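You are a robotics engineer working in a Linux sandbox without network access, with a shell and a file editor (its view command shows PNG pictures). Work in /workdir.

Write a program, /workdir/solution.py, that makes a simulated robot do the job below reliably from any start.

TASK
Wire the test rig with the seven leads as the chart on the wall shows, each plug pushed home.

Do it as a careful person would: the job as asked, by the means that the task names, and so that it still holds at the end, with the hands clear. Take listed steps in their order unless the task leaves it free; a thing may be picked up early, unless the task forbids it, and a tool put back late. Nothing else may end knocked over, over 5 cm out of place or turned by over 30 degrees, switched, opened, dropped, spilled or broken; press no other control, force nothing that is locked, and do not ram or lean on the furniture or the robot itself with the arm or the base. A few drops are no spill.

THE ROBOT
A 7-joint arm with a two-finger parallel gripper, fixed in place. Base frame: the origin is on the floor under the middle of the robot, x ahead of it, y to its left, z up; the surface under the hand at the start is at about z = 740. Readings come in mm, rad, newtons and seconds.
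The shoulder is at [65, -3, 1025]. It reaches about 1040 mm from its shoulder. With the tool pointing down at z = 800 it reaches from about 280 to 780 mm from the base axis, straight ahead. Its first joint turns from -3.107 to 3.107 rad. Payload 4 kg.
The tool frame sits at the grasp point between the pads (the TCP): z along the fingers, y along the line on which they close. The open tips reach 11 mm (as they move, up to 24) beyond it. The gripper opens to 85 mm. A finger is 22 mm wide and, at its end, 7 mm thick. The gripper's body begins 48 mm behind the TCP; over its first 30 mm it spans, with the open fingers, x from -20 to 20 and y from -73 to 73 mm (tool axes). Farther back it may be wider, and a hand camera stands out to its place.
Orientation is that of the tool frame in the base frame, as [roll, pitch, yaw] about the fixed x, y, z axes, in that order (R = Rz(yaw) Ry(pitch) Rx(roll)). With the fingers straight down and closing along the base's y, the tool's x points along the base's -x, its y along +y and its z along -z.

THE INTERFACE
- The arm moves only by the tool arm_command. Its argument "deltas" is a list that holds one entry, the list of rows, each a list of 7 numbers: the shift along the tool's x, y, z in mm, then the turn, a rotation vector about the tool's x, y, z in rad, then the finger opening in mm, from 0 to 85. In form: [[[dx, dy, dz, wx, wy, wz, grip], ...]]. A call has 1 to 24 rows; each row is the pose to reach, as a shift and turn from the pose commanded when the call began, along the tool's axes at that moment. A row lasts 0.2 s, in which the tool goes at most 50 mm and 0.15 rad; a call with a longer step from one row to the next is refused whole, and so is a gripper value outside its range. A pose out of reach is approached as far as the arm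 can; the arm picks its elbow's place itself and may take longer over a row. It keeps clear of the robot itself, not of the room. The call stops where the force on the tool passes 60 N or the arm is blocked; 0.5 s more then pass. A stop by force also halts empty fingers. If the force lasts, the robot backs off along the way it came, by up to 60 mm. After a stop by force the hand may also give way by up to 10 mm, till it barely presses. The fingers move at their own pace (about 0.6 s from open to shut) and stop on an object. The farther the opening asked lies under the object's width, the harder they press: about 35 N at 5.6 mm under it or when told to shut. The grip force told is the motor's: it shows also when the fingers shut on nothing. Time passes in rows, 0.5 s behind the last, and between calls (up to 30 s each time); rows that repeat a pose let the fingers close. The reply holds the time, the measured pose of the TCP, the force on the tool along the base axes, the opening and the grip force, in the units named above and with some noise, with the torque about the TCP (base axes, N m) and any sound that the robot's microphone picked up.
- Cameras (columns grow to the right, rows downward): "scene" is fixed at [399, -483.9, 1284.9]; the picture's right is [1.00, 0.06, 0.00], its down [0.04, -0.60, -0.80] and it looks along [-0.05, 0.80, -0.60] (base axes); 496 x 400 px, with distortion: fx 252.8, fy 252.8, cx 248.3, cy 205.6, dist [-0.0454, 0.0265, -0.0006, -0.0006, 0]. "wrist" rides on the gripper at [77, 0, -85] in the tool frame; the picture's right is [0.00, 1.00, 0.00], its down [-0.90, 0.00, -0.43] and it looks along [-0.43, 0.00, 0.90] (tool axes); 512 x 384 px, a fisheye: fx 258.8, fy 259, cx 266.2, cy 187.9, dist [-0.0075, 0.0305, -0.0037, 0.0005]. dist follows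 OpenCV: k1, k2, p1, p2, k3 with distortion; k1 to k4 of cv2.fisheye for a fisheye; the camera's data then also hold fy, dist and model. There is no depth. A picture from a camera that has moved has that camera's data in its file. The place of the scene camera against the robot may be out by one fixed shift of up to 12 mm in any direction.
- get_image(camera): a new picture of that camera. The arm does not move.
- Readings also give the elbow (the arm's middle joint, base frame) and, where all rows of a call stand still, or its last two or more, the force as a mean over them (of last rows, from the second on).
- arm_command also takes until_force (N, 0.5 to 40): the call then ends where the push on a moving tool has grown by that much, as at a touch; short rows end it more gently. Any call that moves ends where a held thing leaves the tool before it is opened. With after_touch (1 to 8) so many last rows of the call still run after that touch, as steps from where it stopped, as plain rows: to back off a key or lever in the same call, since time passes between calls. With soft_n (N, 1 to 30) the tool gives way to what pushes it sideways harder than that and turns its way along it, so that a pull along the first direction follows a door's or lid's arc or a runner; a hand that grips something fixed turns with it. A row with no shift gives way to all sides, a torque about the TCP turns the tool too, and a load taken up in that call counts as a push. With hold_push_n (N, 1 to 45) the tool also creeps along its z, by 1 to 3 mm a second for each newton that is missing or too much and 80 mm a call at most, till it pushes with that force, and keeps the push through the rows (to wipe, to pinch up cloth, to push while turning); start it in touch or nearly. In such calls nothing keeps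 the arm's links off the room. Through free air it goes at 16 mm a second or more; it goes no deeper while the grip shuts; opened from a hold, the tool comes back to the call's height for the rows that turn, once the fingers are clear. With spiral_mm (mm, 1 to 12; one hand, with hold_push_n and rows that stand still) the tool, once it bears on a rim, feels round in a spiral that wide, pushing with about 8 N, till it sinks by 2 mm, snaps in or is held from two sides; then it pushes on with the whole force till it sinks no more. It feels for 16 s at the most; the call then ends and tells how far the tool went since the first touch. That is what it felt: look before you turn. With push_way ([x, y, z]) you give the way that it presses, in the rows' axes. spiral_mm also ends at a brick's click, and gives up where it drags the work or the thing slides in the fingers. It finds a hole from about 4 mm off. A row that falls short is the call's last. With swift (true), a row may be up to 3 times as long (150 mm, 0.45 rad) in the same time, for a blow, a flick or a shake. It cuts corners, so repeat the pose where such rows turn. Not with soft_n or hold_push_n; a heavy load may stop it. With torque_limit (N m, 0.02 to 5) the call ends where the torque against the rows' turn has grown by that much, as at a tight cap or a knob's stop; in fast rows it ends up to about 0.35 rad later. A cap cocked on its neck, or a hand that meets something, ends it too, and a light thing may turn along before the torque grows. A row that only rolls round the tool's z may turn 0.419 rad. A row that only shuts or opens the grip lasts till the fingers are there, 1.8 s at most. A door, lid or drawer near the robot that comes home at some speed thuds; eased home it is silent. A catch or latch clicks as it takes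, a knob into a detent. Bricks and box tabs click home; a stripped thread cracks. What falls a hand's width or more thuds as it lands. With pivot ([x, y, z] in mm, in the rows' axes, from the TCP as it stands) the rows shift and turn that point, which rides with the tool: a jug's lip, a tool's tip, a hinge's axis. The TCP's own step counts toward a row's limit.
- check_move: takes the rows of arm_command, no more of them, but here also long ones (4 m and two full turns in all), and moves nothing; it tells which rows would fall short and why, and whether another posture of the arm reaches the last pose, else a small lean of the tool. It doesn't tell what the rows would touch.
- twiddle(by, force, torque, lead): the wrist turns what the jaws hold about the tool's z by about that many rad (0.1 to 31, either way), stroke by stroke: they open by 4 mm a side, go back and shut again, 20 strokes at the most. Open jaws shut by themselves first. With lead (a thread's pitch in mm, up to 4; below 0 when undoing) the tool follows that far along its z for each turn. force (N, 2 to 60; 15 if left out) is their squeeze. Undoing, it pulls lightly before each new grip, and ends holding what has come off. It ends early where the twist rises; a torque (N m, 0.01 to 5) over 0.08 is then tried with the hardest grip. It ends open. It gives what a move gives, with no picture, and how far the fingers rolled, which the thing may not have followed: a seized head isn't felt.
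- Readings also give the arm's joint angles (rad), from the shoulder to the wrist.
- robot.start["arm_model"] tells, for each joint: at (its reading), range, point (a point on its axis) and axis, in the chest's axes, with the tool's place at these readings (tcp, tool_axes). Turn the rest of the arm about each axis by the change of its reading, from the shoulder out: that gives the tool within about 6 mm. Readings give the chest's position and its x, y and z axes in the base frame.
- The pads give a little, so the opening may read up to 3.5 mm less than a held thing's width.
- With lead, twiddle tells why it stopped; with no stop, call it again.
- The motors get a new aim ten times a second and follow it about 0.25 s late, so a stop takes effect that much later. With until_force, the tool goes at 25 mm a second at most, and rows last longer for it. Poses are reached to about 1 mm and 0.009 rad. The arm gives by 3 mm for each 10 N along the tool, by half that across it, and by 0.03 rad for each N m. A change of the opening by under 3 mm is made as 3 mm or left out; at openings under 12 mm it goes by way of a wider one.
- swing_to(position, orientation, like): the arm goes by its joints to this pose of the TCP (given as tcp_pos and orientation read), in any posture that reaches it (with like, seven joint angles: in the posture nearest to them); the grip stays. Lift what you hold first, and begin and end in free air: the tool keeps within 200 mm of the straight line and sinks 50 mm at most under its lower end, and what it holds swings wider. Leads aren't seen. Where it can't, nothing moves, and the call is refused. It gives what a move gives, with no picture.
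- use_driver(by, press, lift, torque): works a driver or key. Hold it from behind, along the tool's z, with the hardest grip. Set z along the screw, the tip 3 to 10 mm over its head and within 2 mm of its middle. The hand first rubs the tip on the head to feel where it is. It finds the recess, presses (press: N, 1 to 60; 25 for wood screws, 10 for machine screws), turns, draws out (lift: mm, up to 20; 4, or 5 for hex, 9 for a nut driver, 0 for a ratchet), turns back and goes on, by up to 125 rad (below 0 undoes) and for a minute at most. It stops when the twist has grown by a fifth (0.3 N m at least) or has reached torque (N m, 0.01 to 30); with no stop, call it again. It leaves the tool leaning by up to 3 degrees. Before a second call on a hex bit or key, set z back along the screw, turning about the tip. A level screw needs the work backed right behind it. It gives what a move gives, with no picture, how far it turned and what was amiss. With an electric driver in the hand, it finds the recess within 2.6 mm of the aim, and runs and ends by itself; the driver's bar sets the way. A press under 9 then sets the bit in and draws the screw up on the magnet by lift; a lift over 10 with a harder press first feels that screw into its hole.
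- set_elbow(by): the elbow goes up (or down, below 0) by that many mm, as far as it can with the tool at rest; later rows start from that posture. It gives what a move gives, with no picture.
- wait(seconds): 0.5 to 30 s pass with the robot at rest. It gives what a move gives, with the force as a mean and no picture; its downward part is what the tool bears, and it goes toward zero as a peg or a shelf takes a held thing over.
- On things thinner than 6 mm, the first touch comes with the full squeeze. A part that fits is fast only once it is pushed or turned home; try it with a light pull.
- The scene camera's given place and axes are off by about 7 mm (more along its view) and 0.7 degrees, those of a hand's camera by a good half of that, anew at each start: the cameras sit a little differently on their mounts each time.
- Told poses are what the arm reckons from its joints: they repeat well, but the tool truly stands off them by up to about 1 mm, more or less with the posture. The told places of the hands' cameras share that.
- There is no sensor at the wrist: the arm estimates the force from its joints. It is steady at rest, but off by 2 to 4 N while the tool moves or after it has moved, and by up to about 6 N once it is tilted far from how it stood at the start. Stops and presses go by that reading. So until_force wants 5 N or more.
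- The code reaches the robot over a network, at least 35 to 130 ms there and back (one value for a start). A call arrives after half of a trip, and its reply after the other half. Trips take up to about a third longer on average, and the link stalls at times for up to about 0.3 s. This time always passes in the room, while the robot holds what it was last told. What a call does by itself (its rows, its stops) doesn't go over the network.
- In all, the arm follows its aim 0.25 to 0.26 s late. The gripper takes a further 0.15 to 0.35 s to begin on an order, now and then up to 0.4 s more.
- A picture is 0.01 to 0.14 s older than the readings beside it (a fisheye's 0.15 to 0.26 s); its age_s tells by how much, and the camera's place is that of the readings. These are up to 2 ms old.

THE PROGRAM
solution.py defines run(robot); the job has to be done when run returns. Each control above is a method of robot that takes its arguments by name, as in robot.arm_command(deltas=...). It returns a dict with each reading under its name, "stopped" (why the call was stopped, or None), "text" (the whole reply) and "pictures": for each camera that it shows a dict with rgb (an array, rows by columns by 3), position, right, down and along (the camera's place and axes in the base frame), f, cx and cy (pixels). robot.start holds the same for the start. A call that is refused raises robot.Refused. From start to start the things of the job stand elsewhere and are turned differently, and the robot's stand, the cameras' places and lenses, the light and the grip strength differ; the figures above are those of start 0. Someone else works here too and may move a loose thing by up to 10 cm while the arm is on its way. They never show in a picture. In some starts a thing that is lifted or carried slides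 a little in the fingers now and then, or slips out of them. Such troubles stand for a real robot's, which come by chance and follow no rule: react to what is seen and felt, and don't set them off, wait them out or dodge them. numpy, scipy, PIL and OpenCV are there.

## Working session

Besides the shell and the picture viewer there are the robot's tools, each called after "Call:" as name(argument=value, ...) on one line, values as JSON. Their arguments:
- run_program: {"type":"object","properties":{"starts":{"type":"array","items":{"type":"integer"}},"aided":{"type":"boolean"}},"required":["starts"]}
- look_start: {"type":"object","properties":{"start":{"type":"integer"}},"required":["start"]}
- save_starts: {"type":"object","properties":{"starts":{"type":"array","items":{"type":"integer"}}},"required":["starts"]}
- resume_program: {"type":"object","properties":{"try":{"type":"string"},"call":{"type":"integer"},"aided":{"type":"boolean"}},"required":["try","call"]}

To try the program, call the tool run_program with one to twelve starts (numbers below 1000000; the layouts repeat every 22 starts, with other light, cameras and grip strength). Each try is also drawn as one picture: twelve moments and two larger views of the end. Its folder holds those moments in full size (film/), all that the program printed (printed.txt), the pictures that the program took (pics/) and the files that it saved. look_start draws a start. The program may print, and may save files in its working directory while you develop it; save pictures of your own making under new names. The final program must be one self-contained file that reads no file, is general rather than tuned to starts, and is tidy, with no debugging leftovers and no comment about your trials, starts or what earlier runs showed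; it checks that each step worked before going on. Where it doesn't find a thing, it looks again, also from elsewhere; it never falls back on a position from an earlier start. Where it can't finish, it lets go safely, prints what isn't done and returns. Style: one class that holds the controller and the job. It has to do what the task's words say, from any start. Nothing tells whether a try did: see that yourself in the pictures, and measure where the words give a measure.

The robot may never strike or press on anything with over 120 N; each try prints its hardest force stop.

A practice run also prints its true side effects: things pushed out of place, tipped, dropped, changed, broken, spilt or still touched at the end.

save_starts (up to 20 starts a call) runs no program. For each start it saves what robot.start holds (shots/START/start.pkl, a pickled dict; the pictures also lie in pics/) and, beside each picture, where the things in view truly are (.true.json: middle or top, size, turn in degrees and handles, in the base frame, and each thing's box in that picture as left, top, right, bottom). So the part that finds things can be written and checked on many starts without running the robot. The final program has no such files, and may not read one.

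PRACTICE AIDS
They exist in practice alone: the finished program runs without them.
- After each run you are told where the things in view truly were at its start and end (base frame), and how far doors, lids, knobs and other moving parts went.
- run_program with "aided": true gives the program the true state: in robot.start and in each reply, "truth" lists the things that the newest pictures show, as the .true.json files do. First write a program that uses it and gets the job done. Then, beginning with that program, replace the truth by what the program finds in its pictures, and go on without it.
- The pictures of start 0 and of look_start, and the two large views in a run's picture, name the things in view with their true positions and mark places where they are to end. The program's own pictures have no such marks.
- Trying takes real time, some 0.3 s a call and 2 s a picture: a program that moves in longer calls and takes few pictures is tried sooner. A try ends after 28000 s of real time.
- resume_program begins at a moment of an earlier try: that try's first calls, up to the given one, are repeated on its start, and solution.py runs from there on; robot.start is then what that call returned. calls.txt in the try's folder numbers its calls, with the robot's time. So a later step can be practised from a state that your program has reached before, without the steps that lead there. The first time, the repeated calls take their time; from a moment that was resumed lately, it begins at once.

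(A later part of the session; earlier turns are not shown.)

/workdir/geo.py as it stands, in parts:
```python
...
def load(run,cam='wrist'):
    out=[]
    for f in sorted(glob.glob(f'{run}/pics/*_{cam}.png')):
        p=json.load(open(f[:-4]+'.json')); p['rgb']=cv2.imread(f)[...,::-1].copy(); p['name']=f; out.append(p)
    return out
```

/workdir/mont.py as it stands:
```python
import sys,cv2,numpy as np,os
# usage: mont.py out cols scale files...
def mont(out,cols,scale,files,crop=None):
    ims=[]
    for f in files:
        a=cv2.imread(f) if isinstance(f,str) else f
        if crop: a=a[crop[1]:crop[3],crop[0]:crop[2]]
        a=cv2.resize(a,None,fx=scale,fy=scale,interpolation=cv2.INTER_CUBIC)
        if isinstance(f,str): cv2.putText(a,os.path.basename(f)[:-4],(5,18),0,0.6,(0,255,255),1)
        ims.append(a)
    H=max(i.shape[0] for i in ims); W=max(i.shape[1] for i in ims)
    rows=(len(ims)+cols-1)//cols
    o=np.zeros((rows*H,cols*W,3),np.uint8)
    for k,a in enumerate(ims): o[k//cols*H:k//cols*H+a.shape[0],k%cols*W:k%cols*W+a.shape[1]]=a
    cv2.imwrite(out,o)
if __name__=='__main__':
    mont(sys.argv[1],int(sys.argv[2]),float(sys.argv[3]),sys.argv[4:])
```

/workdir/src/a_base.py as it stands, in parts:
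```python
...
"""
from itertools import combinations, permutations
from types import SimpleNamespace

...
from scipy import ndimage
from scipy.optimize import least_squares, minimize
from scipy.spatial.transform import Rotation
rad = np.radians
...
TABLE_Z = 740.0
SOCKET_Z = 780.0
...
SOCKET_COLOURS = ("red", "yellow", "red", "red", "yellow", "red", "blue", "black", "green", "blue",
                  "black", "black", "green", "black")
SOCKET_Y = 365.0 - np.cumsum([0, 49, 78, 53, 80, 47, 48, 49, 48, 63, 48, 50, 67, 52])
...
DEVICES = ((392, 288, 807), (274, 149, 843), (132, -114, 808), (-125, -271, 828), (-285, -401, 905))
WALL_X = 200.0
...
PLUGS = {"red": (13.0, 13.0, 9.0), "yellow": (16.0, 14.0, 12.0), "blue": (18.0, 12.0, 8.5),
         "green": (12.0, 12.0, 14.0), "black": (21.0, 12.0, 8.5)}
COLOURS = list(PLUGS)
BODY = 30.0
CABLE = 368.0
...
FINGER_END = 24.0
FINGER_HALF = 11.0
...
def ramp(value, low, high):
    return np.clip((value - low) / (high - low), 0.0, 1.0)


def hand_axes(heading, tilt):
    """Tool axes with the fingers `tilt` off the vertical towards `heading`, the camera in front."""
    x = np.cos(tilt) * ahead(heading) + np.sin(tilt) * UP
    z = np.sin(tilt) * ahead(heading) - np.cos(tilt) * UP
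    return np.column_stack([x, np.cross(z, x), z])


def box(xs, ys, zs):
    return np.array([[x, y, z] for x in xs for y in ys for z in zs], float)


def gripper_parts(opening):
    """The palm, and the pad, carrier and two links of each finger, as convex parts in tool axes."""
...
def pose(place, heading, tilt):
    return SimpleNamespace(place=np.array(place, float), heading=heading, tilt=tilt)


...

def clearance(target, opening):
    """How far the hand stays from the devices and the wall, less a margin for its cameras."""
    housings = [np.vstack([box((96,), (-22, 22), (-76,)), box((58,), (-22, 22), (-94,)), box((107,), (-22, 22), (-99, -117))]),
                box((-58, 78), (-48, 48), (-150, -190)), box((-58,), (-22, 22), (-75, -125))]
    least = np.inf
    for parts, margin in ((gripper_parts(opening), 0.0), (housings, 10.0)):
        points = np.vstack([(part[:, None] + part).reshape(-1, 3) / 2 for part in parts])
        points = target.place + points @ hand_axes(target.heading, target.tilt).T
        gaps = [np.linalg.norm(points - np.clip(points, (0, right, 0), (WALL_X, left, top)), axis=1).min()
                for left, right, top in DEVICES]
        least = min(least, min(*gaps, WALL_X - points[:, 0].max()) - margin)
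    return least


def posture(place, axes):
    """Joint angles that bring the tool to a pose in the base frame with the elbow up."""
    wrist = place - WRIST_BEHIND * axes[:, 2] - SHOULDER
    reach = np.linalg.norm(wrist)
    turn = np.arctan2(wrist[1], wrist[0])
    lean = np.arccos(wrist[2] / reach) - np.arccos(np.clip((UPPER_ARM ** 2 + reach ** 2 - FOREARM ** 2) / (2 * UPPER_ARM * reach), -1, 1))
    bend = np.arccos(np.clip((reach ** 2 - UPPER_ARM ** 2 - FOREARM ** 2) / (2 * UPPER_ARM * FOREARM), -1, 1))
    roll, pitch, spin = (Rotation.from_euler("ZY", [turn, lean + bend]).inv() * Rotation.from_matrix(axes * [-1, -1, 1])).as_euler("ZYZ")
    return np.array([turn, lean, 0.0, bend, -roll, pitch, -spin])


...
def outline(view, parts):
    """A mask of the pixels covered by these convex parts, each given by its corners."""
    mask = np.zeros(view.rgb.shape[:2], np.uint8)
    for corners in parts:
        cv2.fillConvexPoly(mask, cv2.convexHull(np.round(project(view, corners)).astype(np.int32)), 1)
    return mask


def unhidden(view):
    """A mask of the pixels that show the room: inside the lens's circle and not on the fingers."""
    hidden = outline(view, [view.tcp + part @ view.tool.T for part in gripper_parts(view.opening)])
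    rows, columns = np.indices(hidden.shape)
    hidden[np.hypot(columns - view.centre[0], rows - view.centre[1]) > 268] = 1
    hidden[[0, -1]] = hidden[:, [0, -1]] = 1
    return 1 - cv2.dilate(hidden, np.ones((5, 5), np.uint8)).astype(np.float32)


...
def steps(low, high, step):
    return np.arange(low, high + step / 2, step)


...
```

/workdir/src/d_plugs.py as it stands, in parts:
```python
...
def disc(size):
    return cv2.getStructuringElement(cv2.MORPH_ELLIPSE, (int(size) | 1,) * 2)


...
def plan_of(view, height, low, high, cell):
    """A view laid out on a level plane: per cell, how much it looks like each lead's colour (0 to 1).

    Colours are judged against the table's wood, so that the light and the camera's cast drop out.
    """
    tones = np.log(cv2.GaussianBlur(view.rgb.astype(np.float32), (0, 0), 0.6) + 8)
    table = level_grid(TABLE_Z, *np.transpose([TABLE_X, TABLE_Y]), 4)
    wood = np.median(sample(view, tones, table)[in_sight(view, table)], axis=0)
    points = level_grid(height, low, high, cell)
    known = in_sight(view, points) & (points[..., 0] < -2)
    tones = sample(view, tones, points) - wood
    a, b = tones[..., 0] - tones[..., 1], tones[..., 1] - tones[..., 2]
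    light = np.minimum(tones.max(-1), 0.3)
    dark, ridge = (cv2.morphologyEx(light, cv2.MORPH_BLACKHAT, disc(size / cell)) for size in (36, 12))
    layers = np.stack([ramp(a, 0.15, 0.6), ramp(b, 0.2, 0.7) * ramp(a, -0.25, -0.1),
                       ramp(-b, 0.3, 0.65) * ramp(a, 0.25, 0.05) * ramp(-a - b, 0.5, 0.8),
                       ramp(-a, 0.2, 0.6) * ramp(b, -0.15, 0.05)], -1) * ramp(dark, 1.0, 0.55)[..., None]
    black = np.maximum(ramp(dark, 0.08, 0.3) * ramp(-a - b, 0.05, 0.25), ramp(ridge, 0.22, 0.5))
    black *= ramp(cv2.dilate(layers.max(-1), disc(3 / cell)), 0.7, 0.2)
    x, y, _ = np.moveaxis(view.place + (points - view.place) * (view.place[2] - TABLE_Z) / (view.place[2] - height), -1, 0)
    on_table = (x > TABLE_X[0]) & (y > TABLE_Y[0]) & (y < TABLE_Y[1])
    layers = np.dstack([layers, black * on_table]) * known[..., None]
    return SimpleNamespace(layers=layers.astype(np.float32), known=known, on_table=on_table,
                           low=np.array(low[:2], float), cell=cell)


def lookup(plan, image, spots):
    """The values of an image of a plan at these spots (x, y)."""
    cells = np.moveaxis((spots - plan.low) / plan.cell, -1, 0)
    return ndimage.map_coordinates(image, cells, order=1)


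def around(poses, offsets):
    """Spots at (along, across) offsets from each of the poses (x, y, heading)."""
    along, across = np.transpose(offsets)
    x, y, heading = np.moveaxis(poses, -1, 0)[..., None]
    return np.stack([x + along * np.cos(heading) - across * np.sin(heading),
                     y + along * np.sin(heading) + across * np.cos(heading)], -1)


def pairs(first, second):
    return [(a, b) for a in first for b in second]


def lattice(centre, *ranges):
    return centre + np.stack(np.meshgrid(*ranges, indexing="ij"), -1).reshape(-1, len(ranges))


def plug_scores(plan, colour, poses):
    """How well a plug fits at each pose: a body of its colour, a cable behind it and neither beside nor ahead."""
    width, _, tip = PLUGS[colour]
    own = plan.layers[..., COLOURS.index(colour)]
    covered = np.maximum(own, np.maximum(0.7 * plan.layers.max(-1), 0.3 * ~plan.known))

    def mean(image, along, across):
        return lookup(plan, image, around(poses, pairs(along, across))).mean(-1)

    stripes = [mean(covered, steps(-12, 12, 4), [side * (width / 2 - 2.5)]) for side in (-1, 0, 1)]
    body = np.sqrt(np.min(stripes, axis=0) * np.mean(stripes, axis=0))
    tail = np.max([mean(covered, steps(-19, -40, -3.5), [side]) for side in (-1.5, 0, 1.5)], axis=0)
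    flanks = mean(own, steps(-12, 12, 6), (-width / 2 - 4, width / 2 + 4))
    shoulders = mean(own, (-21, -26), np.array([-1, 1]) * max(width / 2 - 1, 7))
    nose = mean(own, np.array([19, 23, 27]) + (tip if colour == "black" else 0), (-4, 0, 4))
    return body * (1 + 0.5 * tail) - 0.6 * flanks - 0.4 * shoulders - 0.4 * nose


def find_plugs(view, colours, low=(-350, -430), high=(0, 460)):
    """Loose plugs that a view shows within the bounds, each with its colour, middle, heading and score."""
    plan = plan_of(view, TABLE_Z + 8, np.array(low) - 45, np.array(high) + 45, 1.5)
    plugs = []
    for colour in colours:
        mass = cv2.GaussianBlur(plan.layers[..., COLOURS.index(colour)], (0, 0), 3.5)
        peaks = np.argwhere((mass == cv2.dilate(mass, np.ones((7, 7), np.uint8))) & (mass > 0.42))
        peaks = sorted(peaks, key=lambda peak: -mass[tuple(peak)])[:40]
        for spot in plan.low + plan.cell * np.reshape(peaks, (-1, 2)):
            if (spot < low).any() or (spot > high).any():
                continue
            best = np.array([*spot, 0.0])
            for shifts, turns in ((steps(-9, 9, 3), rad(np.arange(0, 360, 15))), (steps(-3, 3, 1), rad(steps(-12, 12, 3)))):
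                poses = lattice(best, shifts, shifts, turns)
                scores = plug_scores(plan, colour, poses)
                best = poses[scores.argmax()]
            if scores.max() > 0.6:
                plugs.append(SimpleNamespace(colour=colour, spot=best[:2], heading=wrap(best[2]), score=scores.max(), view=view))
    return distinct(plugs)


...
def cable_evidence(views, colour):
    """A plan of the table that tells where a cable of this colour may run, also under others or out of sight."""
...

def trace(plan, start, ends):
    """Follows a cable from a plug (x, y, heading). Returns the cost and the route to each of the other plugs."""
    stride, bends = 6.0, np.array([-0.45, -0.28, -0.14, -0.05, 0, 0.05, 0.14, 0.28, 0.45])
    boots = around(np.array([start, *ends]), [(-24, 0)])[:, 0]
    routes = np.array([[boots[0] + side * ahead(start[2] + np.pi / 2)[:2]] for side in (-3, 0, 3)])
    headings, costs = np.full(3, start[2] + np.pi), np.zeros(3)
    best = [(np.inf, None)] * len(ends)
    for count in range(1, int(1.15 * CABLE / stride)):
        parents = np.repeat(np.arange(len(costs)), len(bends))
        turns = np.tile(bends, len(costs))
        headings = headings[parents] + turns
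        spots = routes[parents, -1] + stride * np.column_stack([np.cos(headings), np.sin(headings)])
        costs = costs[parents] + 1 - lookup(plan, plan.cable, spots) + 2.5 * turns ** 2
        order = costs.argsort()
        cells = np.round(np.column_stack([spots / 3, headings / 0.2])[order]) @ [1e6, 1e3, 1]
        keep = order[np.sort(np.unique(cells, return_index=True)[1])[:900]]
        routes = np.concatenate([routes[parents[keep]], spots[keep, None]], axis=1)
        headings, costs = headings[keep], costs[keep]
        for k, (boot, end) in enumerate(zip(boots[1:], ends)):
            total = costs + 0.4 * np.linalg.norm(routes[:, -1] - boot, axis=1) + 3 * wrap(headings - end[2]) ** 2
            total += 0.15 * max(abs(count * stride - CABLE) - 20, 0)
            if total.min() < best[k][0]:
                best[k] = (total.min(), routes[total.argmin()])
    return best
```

```bash
cd /workdir && cp -r src src_v1 && python3 - <<'E'
import re
def sub(f,a,b,n=1):
    s=open(f).read(); assert a in s,(f,a); open(f,'w').write(s.replace(a,b,n))
f='src/a_base.py'
sub(f,'from itertools import combinations, permutations\n','from functools import lru_cache\nfrom itertools import combinations, permutations\n')
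sub(f,'from scipy.optimize import least_squares, minimize','from scipy.optimize import least_squares')
s=open(f).read()
i=s.index('def clearance('); j=s.index('def posture(')
s=s[:i]+'''@lru_cache(maxsize=None)
def hand_points(opening):
    """Points all over the hand, in tool axes, and the margin that each needs (some for the cameras)."""
    housings = [np.vstack([box((96,), (-22, 22), (-76,)), box((58,), (-22, 22), (-94,)), box((107,), (-22, 22), (-99, -117))]),
                box((-58, 78), (-48, 48), (-150, -190)), box((-58,), (-22, 22), (-75, -125))]
    points = [np.unique(np.vstack([(part[:, None] * share + part * (1 - share)).reshape(-1, 3)
                                   for part in parts for share in (0.25, 0.5)]).round(1), axis=0)
              for parts in (gripper_parts(opening), housings)]
    return np.vstack(points), np.repeat([0.0, 10.0], [len(part) for part in points])


def seated_box(socket):
    """The lowest and the highest corner of the plug in a socket, with its boot."""
    width, height, _ = PLUGS[SOCKET_COLOURS[socket]]
    return [0, SOCKET_Y[socket], SOCKET_Z] + np.array([[-BODY - 8, -width / 2, -height / 2], [0, width / 2, height / 2]])


def clearance(target, opening, seated=()):
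    """How far the hand stays from the devices, the wall and the plugs in these sockets (up to 30)."""
    points, margins = hand_points(round(opening))
    points = target.place + points @ hand_axes(target.heading, target.tilt).T
    obstacles = [((0, right, 0), (WALL_X, left, top)) for left, right, top in DEVICES]
    obstacles += [((WALL_X, -2000, 0), (2000, 2000, 2000)), *map(seated_box, seated)]
    near = points[:, 0] > -75
    return min((np.linalg.norm(points[near] - np.clip(points[near], *corners), axis=1) - margins[near]).min(initial=30.0)
               for corners in obstacles)


'''+s[j:]
s=s.replace('''def unhidden(view):
    """A mask of the pixels that show the room: inside the lens's circle and not on the fingers."""
    hidden = outline(view, [view.tcp + part @ view.tool.T for part in gripper_parts(view.opening)])
''','''def unhidden(view, seated):
    """A mask of the pixels inside the lens's circle that show neither the fingers nor a seated plug."""
    plugs = [box(*seated_box(socket).T) for socket in seated]
    hidden = outline(view, [view.tcp + part @ view.tool.T for part in gripper_parts(view.opening)]
                     + [corners for corners in plugs if ((corners - view.place) @ view.axes[:, 2] > 20).all()])
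''')
open(f,'w').write(s)

f='src/d_plugs.py'
sub(f,'ramp(b, 0.2, 0.7) * ramp(a, -0.25, -0.1)','ramp(b, 0.17, 0.55) * ramp(a, -0.25, -0.1)')
sub(f,'''    covered = np.maximum(own, np.maximum(0.7 * plan.layers.max(-1), 0.3 * ~plan.known))
''','''    unknown = ~plan.known | (~plan.on_table & (colour == "black"))
    covered = np.maximum(own, np.maximum(0.7 * plan.layers.max(-1), 0.4 * unknown))
''')
sub(f,'low=(-350, -430), high=(0, 460)','low=(-340, -420), high=(-5, 425)')
E
cat > src/e_plan.py <<'E'
# ---------------------------------------------------------------- planning

def where(plug):
    return np.array([*plug.spot, plug.heading])


def fingertip_pose(spot, heading, tilt, above):
    """The hand's pose with its fingertips' front corners over the spot and their rear ones `above` the table."""
    corner = np.append(spot, TABLE_Z + above + 2 * FINGER_HALF * np.sin(tilt))
    return pose(corner - hand_axes(heading, tilt) @ [FINGER_HALF, 0, FINGER_END], heading, tilt)


def grip_pose(plug, tilt, back=4.0, aside=0.0):
    """The hand's pose for a grip that leaves `back` of the plug's body free in front of the fingers."""
    spot = around(where(plug), [(BODY / 2 - back, aside)])[0]
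    return fingertip_pose(spot, plug.heading, tilt, np.interp(tilt, rad([25, 35]), [5.5, 2.0]))


def grips(plug):
    """Ways to grip the plug, first those that keep best clear of other plugs and of cables across it."""
    width, _, tip = PLUGS[plug.colour]
    plan = plan_of(plug.view, TABLE_Z + 8, plug.spot - 60, plug.spot + 60, 1.0)
    along, across = steps(-40, 40, 1), steps(-35, 35, 1)
    spots = around(where(plug), pairs(along, across)).reshape(len(along), len(across), 2)
    layers = np.stack([lookup(plan, layer, spots) for layer in np.moveaxis(plan.layers, -1, 0)], -1)
    s, t = np.meshgrid(along, abs(across), indexing="ij")
    body = (abs(s) < BODY / 2 + 3) & (t < width / 2 + 4)
    itself = body | ((s < 0) & (t < 7)) | ((s > 0) & (s < BODY / 2 + tip + 3) & (t < width / 2 + 1))
    foreign = np.delete(layers, COLOURS.index(plug.colour), -1)
    across_it = np.where((abs(s) < BODY / 2) & (t < width / 2 - 3), foreign.max(-1), 0)
    others = np.where(itself, 0, layers.max(-1))
    bulky = cv2.dilate(cv2.erode(others, disc(9)), disc(9))
    found = []
    for back, margin, aside in [(b, m, a) for b in (4, 9, 14) for m in (14, 9, 5) for a in steps(-m / 2 + 2.5, m / 2 - 2.5, 2.25)]:
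        span = (s < BODY / 2 - back + 2) & (s > BODY / 2 - back - 26)
        fingers = span & (abs(across - aside) < width / 2 + margin / 2 + 9)
        blocked = (bulky[fingers].sum() + 4 * across_it[span].sum()) / 60 + others[fingers].sum() / 400
        cost = blocked + 0.01 * (back - 4) + 0.01 * (14 - margin) + 0.01 * abs(aside)
        found.append(SimpleNamespace(back=back, aside=aside, opening=width + margin, blocked=blocked, cost=cost))
    return sorted(found, key=lambda grip: grip.cost)


def tugs(plug, view):
    """Ways to pull a plug clear by its cable: places to pinch (x, y, heading), best first, and where to lay the plug."""
    plan = cable_evidence([view], plug.colour)
    route = trace(plan, where(plug), [], 130)[-1][1]
    own = np.zeros(plan.cable.shape, np.uint8)
    for line, width in ((route, 10), (around(where(plug), [(-24, 0), (BODY / 2, 0)]), PLUGS[plug.colour][0] + 6)):
        cv2.polylines(own, [np.round((line - plan.low)[:, ::-1] / plan.cell).astype(np.int32)], False, 1, round(width / plan.cell))
    foreign = np.delete(plan.layers, [COLOURS.index(plug.colour), COLOURS.index("black")], -1).max(-1)
    others = np.maximum(np.maximum(plan.layers.max(-1) * (1 - own), foreign), 0.3 * ~(plan.known & plan.on_table))
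    forward = route[:-4] - route[4:]
    pinches = np.column_stack([route[2:-2], np.arctan2(forward[:, 1], forward[:, 0])])
    costs = 4 * lookup(plan, others, around(pinches, pairs(steps(-14, 14, 2), steps(-18, 18, 2)))).mean(-1)
    costs += 1 - lookup(plan, plan.cable, around(pinches, pairs((-6, 0, 6), (0,)))).mean(-1) + 0.015 * np.arange(len(costs))
    spots = lattice(plug.spot, steps(-110, 60, 5), steps(-90, 90, 5))
    distance = np.linalg.norm(spots - plug.spot, axis=1)
    crowding = 6 * lookup(plan, cv2.GaussianBlur(others.astype(np.float32), (0, 0), 15 / plan.cell), spots - [5, 0])
    crowding += 2 * ramp(spots[:, 0], -95, -45) + 2 * ramp(spots[:, 0], -170, -260) + 3 * ramp(abs(spots[:, 1]), 330, 380)
    crowding += 0.004 * distance + ramp(distance, 35, 15)
    return pinches[costs.argsort()], spots[crowding.argmin()]


def hanging_route(socket, other):
    """Roughly where the lead between two sockets will come to lie."""
    first, second = SOCKET_Y[socket], SOCKET_Y[other]
    depth = 0.5 * np.sqrt(CABLE ** 2 - (first - second) ** 2)
    share = steps(0, 1, 0.025)
    loop = np.column_stack([-41 - 3.8 * depth * share * (1 - share), first + (second - first) * share ** 2 * (3 - 2 * share)])
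    return np.vstack([[-15, first], loop, [-15, second]])


def burial(spot, routes):
    """How badly cables on these routes would cover a plug at this spot; it is worst under a seated plug."""
    return (1 + ramp(spot[0], -75, -45)) * sum(ramp(np.linalg.norm(route - spot, axis=1).min(), 45, 12) for route in routes)


def lead_order(leads, routes):
    """The order of the leads in which the finished ones cover the fewest plugs that are still loose."""
    covers = [[sum(burial(plug.spot, [route]) for plug, _ in lead) for lead in leads] for route in routes]
    return min(permutations(range(len(leads))), key=lambda order: sum(covers[i][j] for i, j in combinations(order, 2)))


def trouble(first, second, routes):
    """The trouble to expect if a lead's ends, each a plug and its socket, are done in this order.

    While the first plug is carried, the second follows a little and swings outward.
    """
    (plug, socket), (other, _) = first, second
    outward = (other.spot - plug.spot) / np.linalg.norm(other.spot - plug.spot)
    dragged = other.spot + [-0.25 * (plug.spot[0] + BODY / 2), 0] + 20 * outward
    boot = np.array([-41, SOCKET_Y[socket]])
    leg = np.vstack([[-15, boot[1]], np.linspace(boot, around(where(plug), [(-190, 0)])[0], 20)])
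    return (burial(plug.spot, routes) + burial(dragged, [*routes, leg])
            + 3 * ramp(abs(dragged[1]), 330, 390) + ramp(dragged[0], -75, -30))


E
python3 - <<'E'
def sub(f,a,b,n=1):
    s=open(f).read(); assert a in s,(f,a); open(f,'w').write(s.replace(a,b,n))
f='/workdir/src/d_plugs.py'
sub(f,'''def trace(plan, start, ends):
    """Follows a cable from a plug (x, y, heading). Returns the cost and the route to each of the other plugs."""''','''def trace(plan, start, ends, length=1.15 * CABLE):
    """Follows a cable from a plug (x, y, heading).

    Returns the cost and the route to each of the other plugs, and last those of the best route with an open end.
    """''')
sub(f,'int(1.15 * CABLE / stride)','int(length / stride)')
sub(f,'''                best[k] = (total.min(), routes[total.argmin()])
    return best''','''                best[k] = (total.min(), routes[total.argmin()])
    return [*best, (costs[0], routes[0])]''')
E
```

```text
(no output)
```

```bash
cd /workdir && python3 - <<'E'
import pickle,numpy as np
log=pickle.load(open('/workdir/runs/010_start2/log.pkl','rb'))
for i,(n,kw,r) in enumerate(log):
    if 'text' in r:
        h=[l for l in r['text'].split('\n') if 'heard' in l or 'sound' in l]
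        if h: print(i,round(r['time']),h,end='; ')
print(log[-1][2]['text'])
E
python3 - <<'E'
import sys; sys.path.insert(0,'/workdir')
from mont import mont
import cv2
P='/workdir/runs/010_start2/pics/'
ims=[]
for n,c in (('139',(0,40,130,140)),('136',(230,20,360,120)),('226',(230,20,360,120)),('239',(230,20,360,120)),('327',(230,20,360,120)),('338',(230,20,360,120))):
    a=cv2.imread(P+n+'_wrist.png')[c[1]:c[3],c[0]+(40 if n!='139' else 0):c[2]+(40 if n!='139' else 0)]; ims.append(a)
mont('/workdir/v/a.png',3,4,ims)
E
```

```text
54 111 ['heard: snap']; 82 150 ['heard: snap']; 105 187 ['heard: snap']; 127 219 ['heard: snap']; 187 304 ['heard: snap']; 227 368 ['heard: snap']; 249 403 ['heard: snap']; 270 432 ['heard: snap']; 313 502 ['heard: snap']; 412 654 ['heard: snap']; 444 704 ['heard: snap']; 466 744 ['heard: snap']; 490 780 ['heard: snap']; time: 786.9
tcp_pos: [482.8, -234.1, 866.4]
orientation: [-3.061, -0.262, 0.005]
contact_force: [2.9, 2.0, -4.3]
torque: [-0.23, 0.1, 0.03]
width: 2.4
finger_force: 38.6
joint angles: [-1.173, 0.674, -0.796, 1.827, 0.429, 0.656, 0.236]
elbow: [153.9, -240.9, 1357.0]
joints allow a turn about the tool's z of: [4.538, -3.491]
chest position: [0.6, -0.1, 1024.7]
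chest axes: [[1.0, 0.0, -0.0006], [0.0, 1.0, 0.0002], [0.0006, -0.0002, 1.0]]
stops so far: 1, the hardest at 86 N
stopped in row 4: the force on the tool passed its limit at 86 N (the readings are from after the stop); the commanded pose is now the measured one
```

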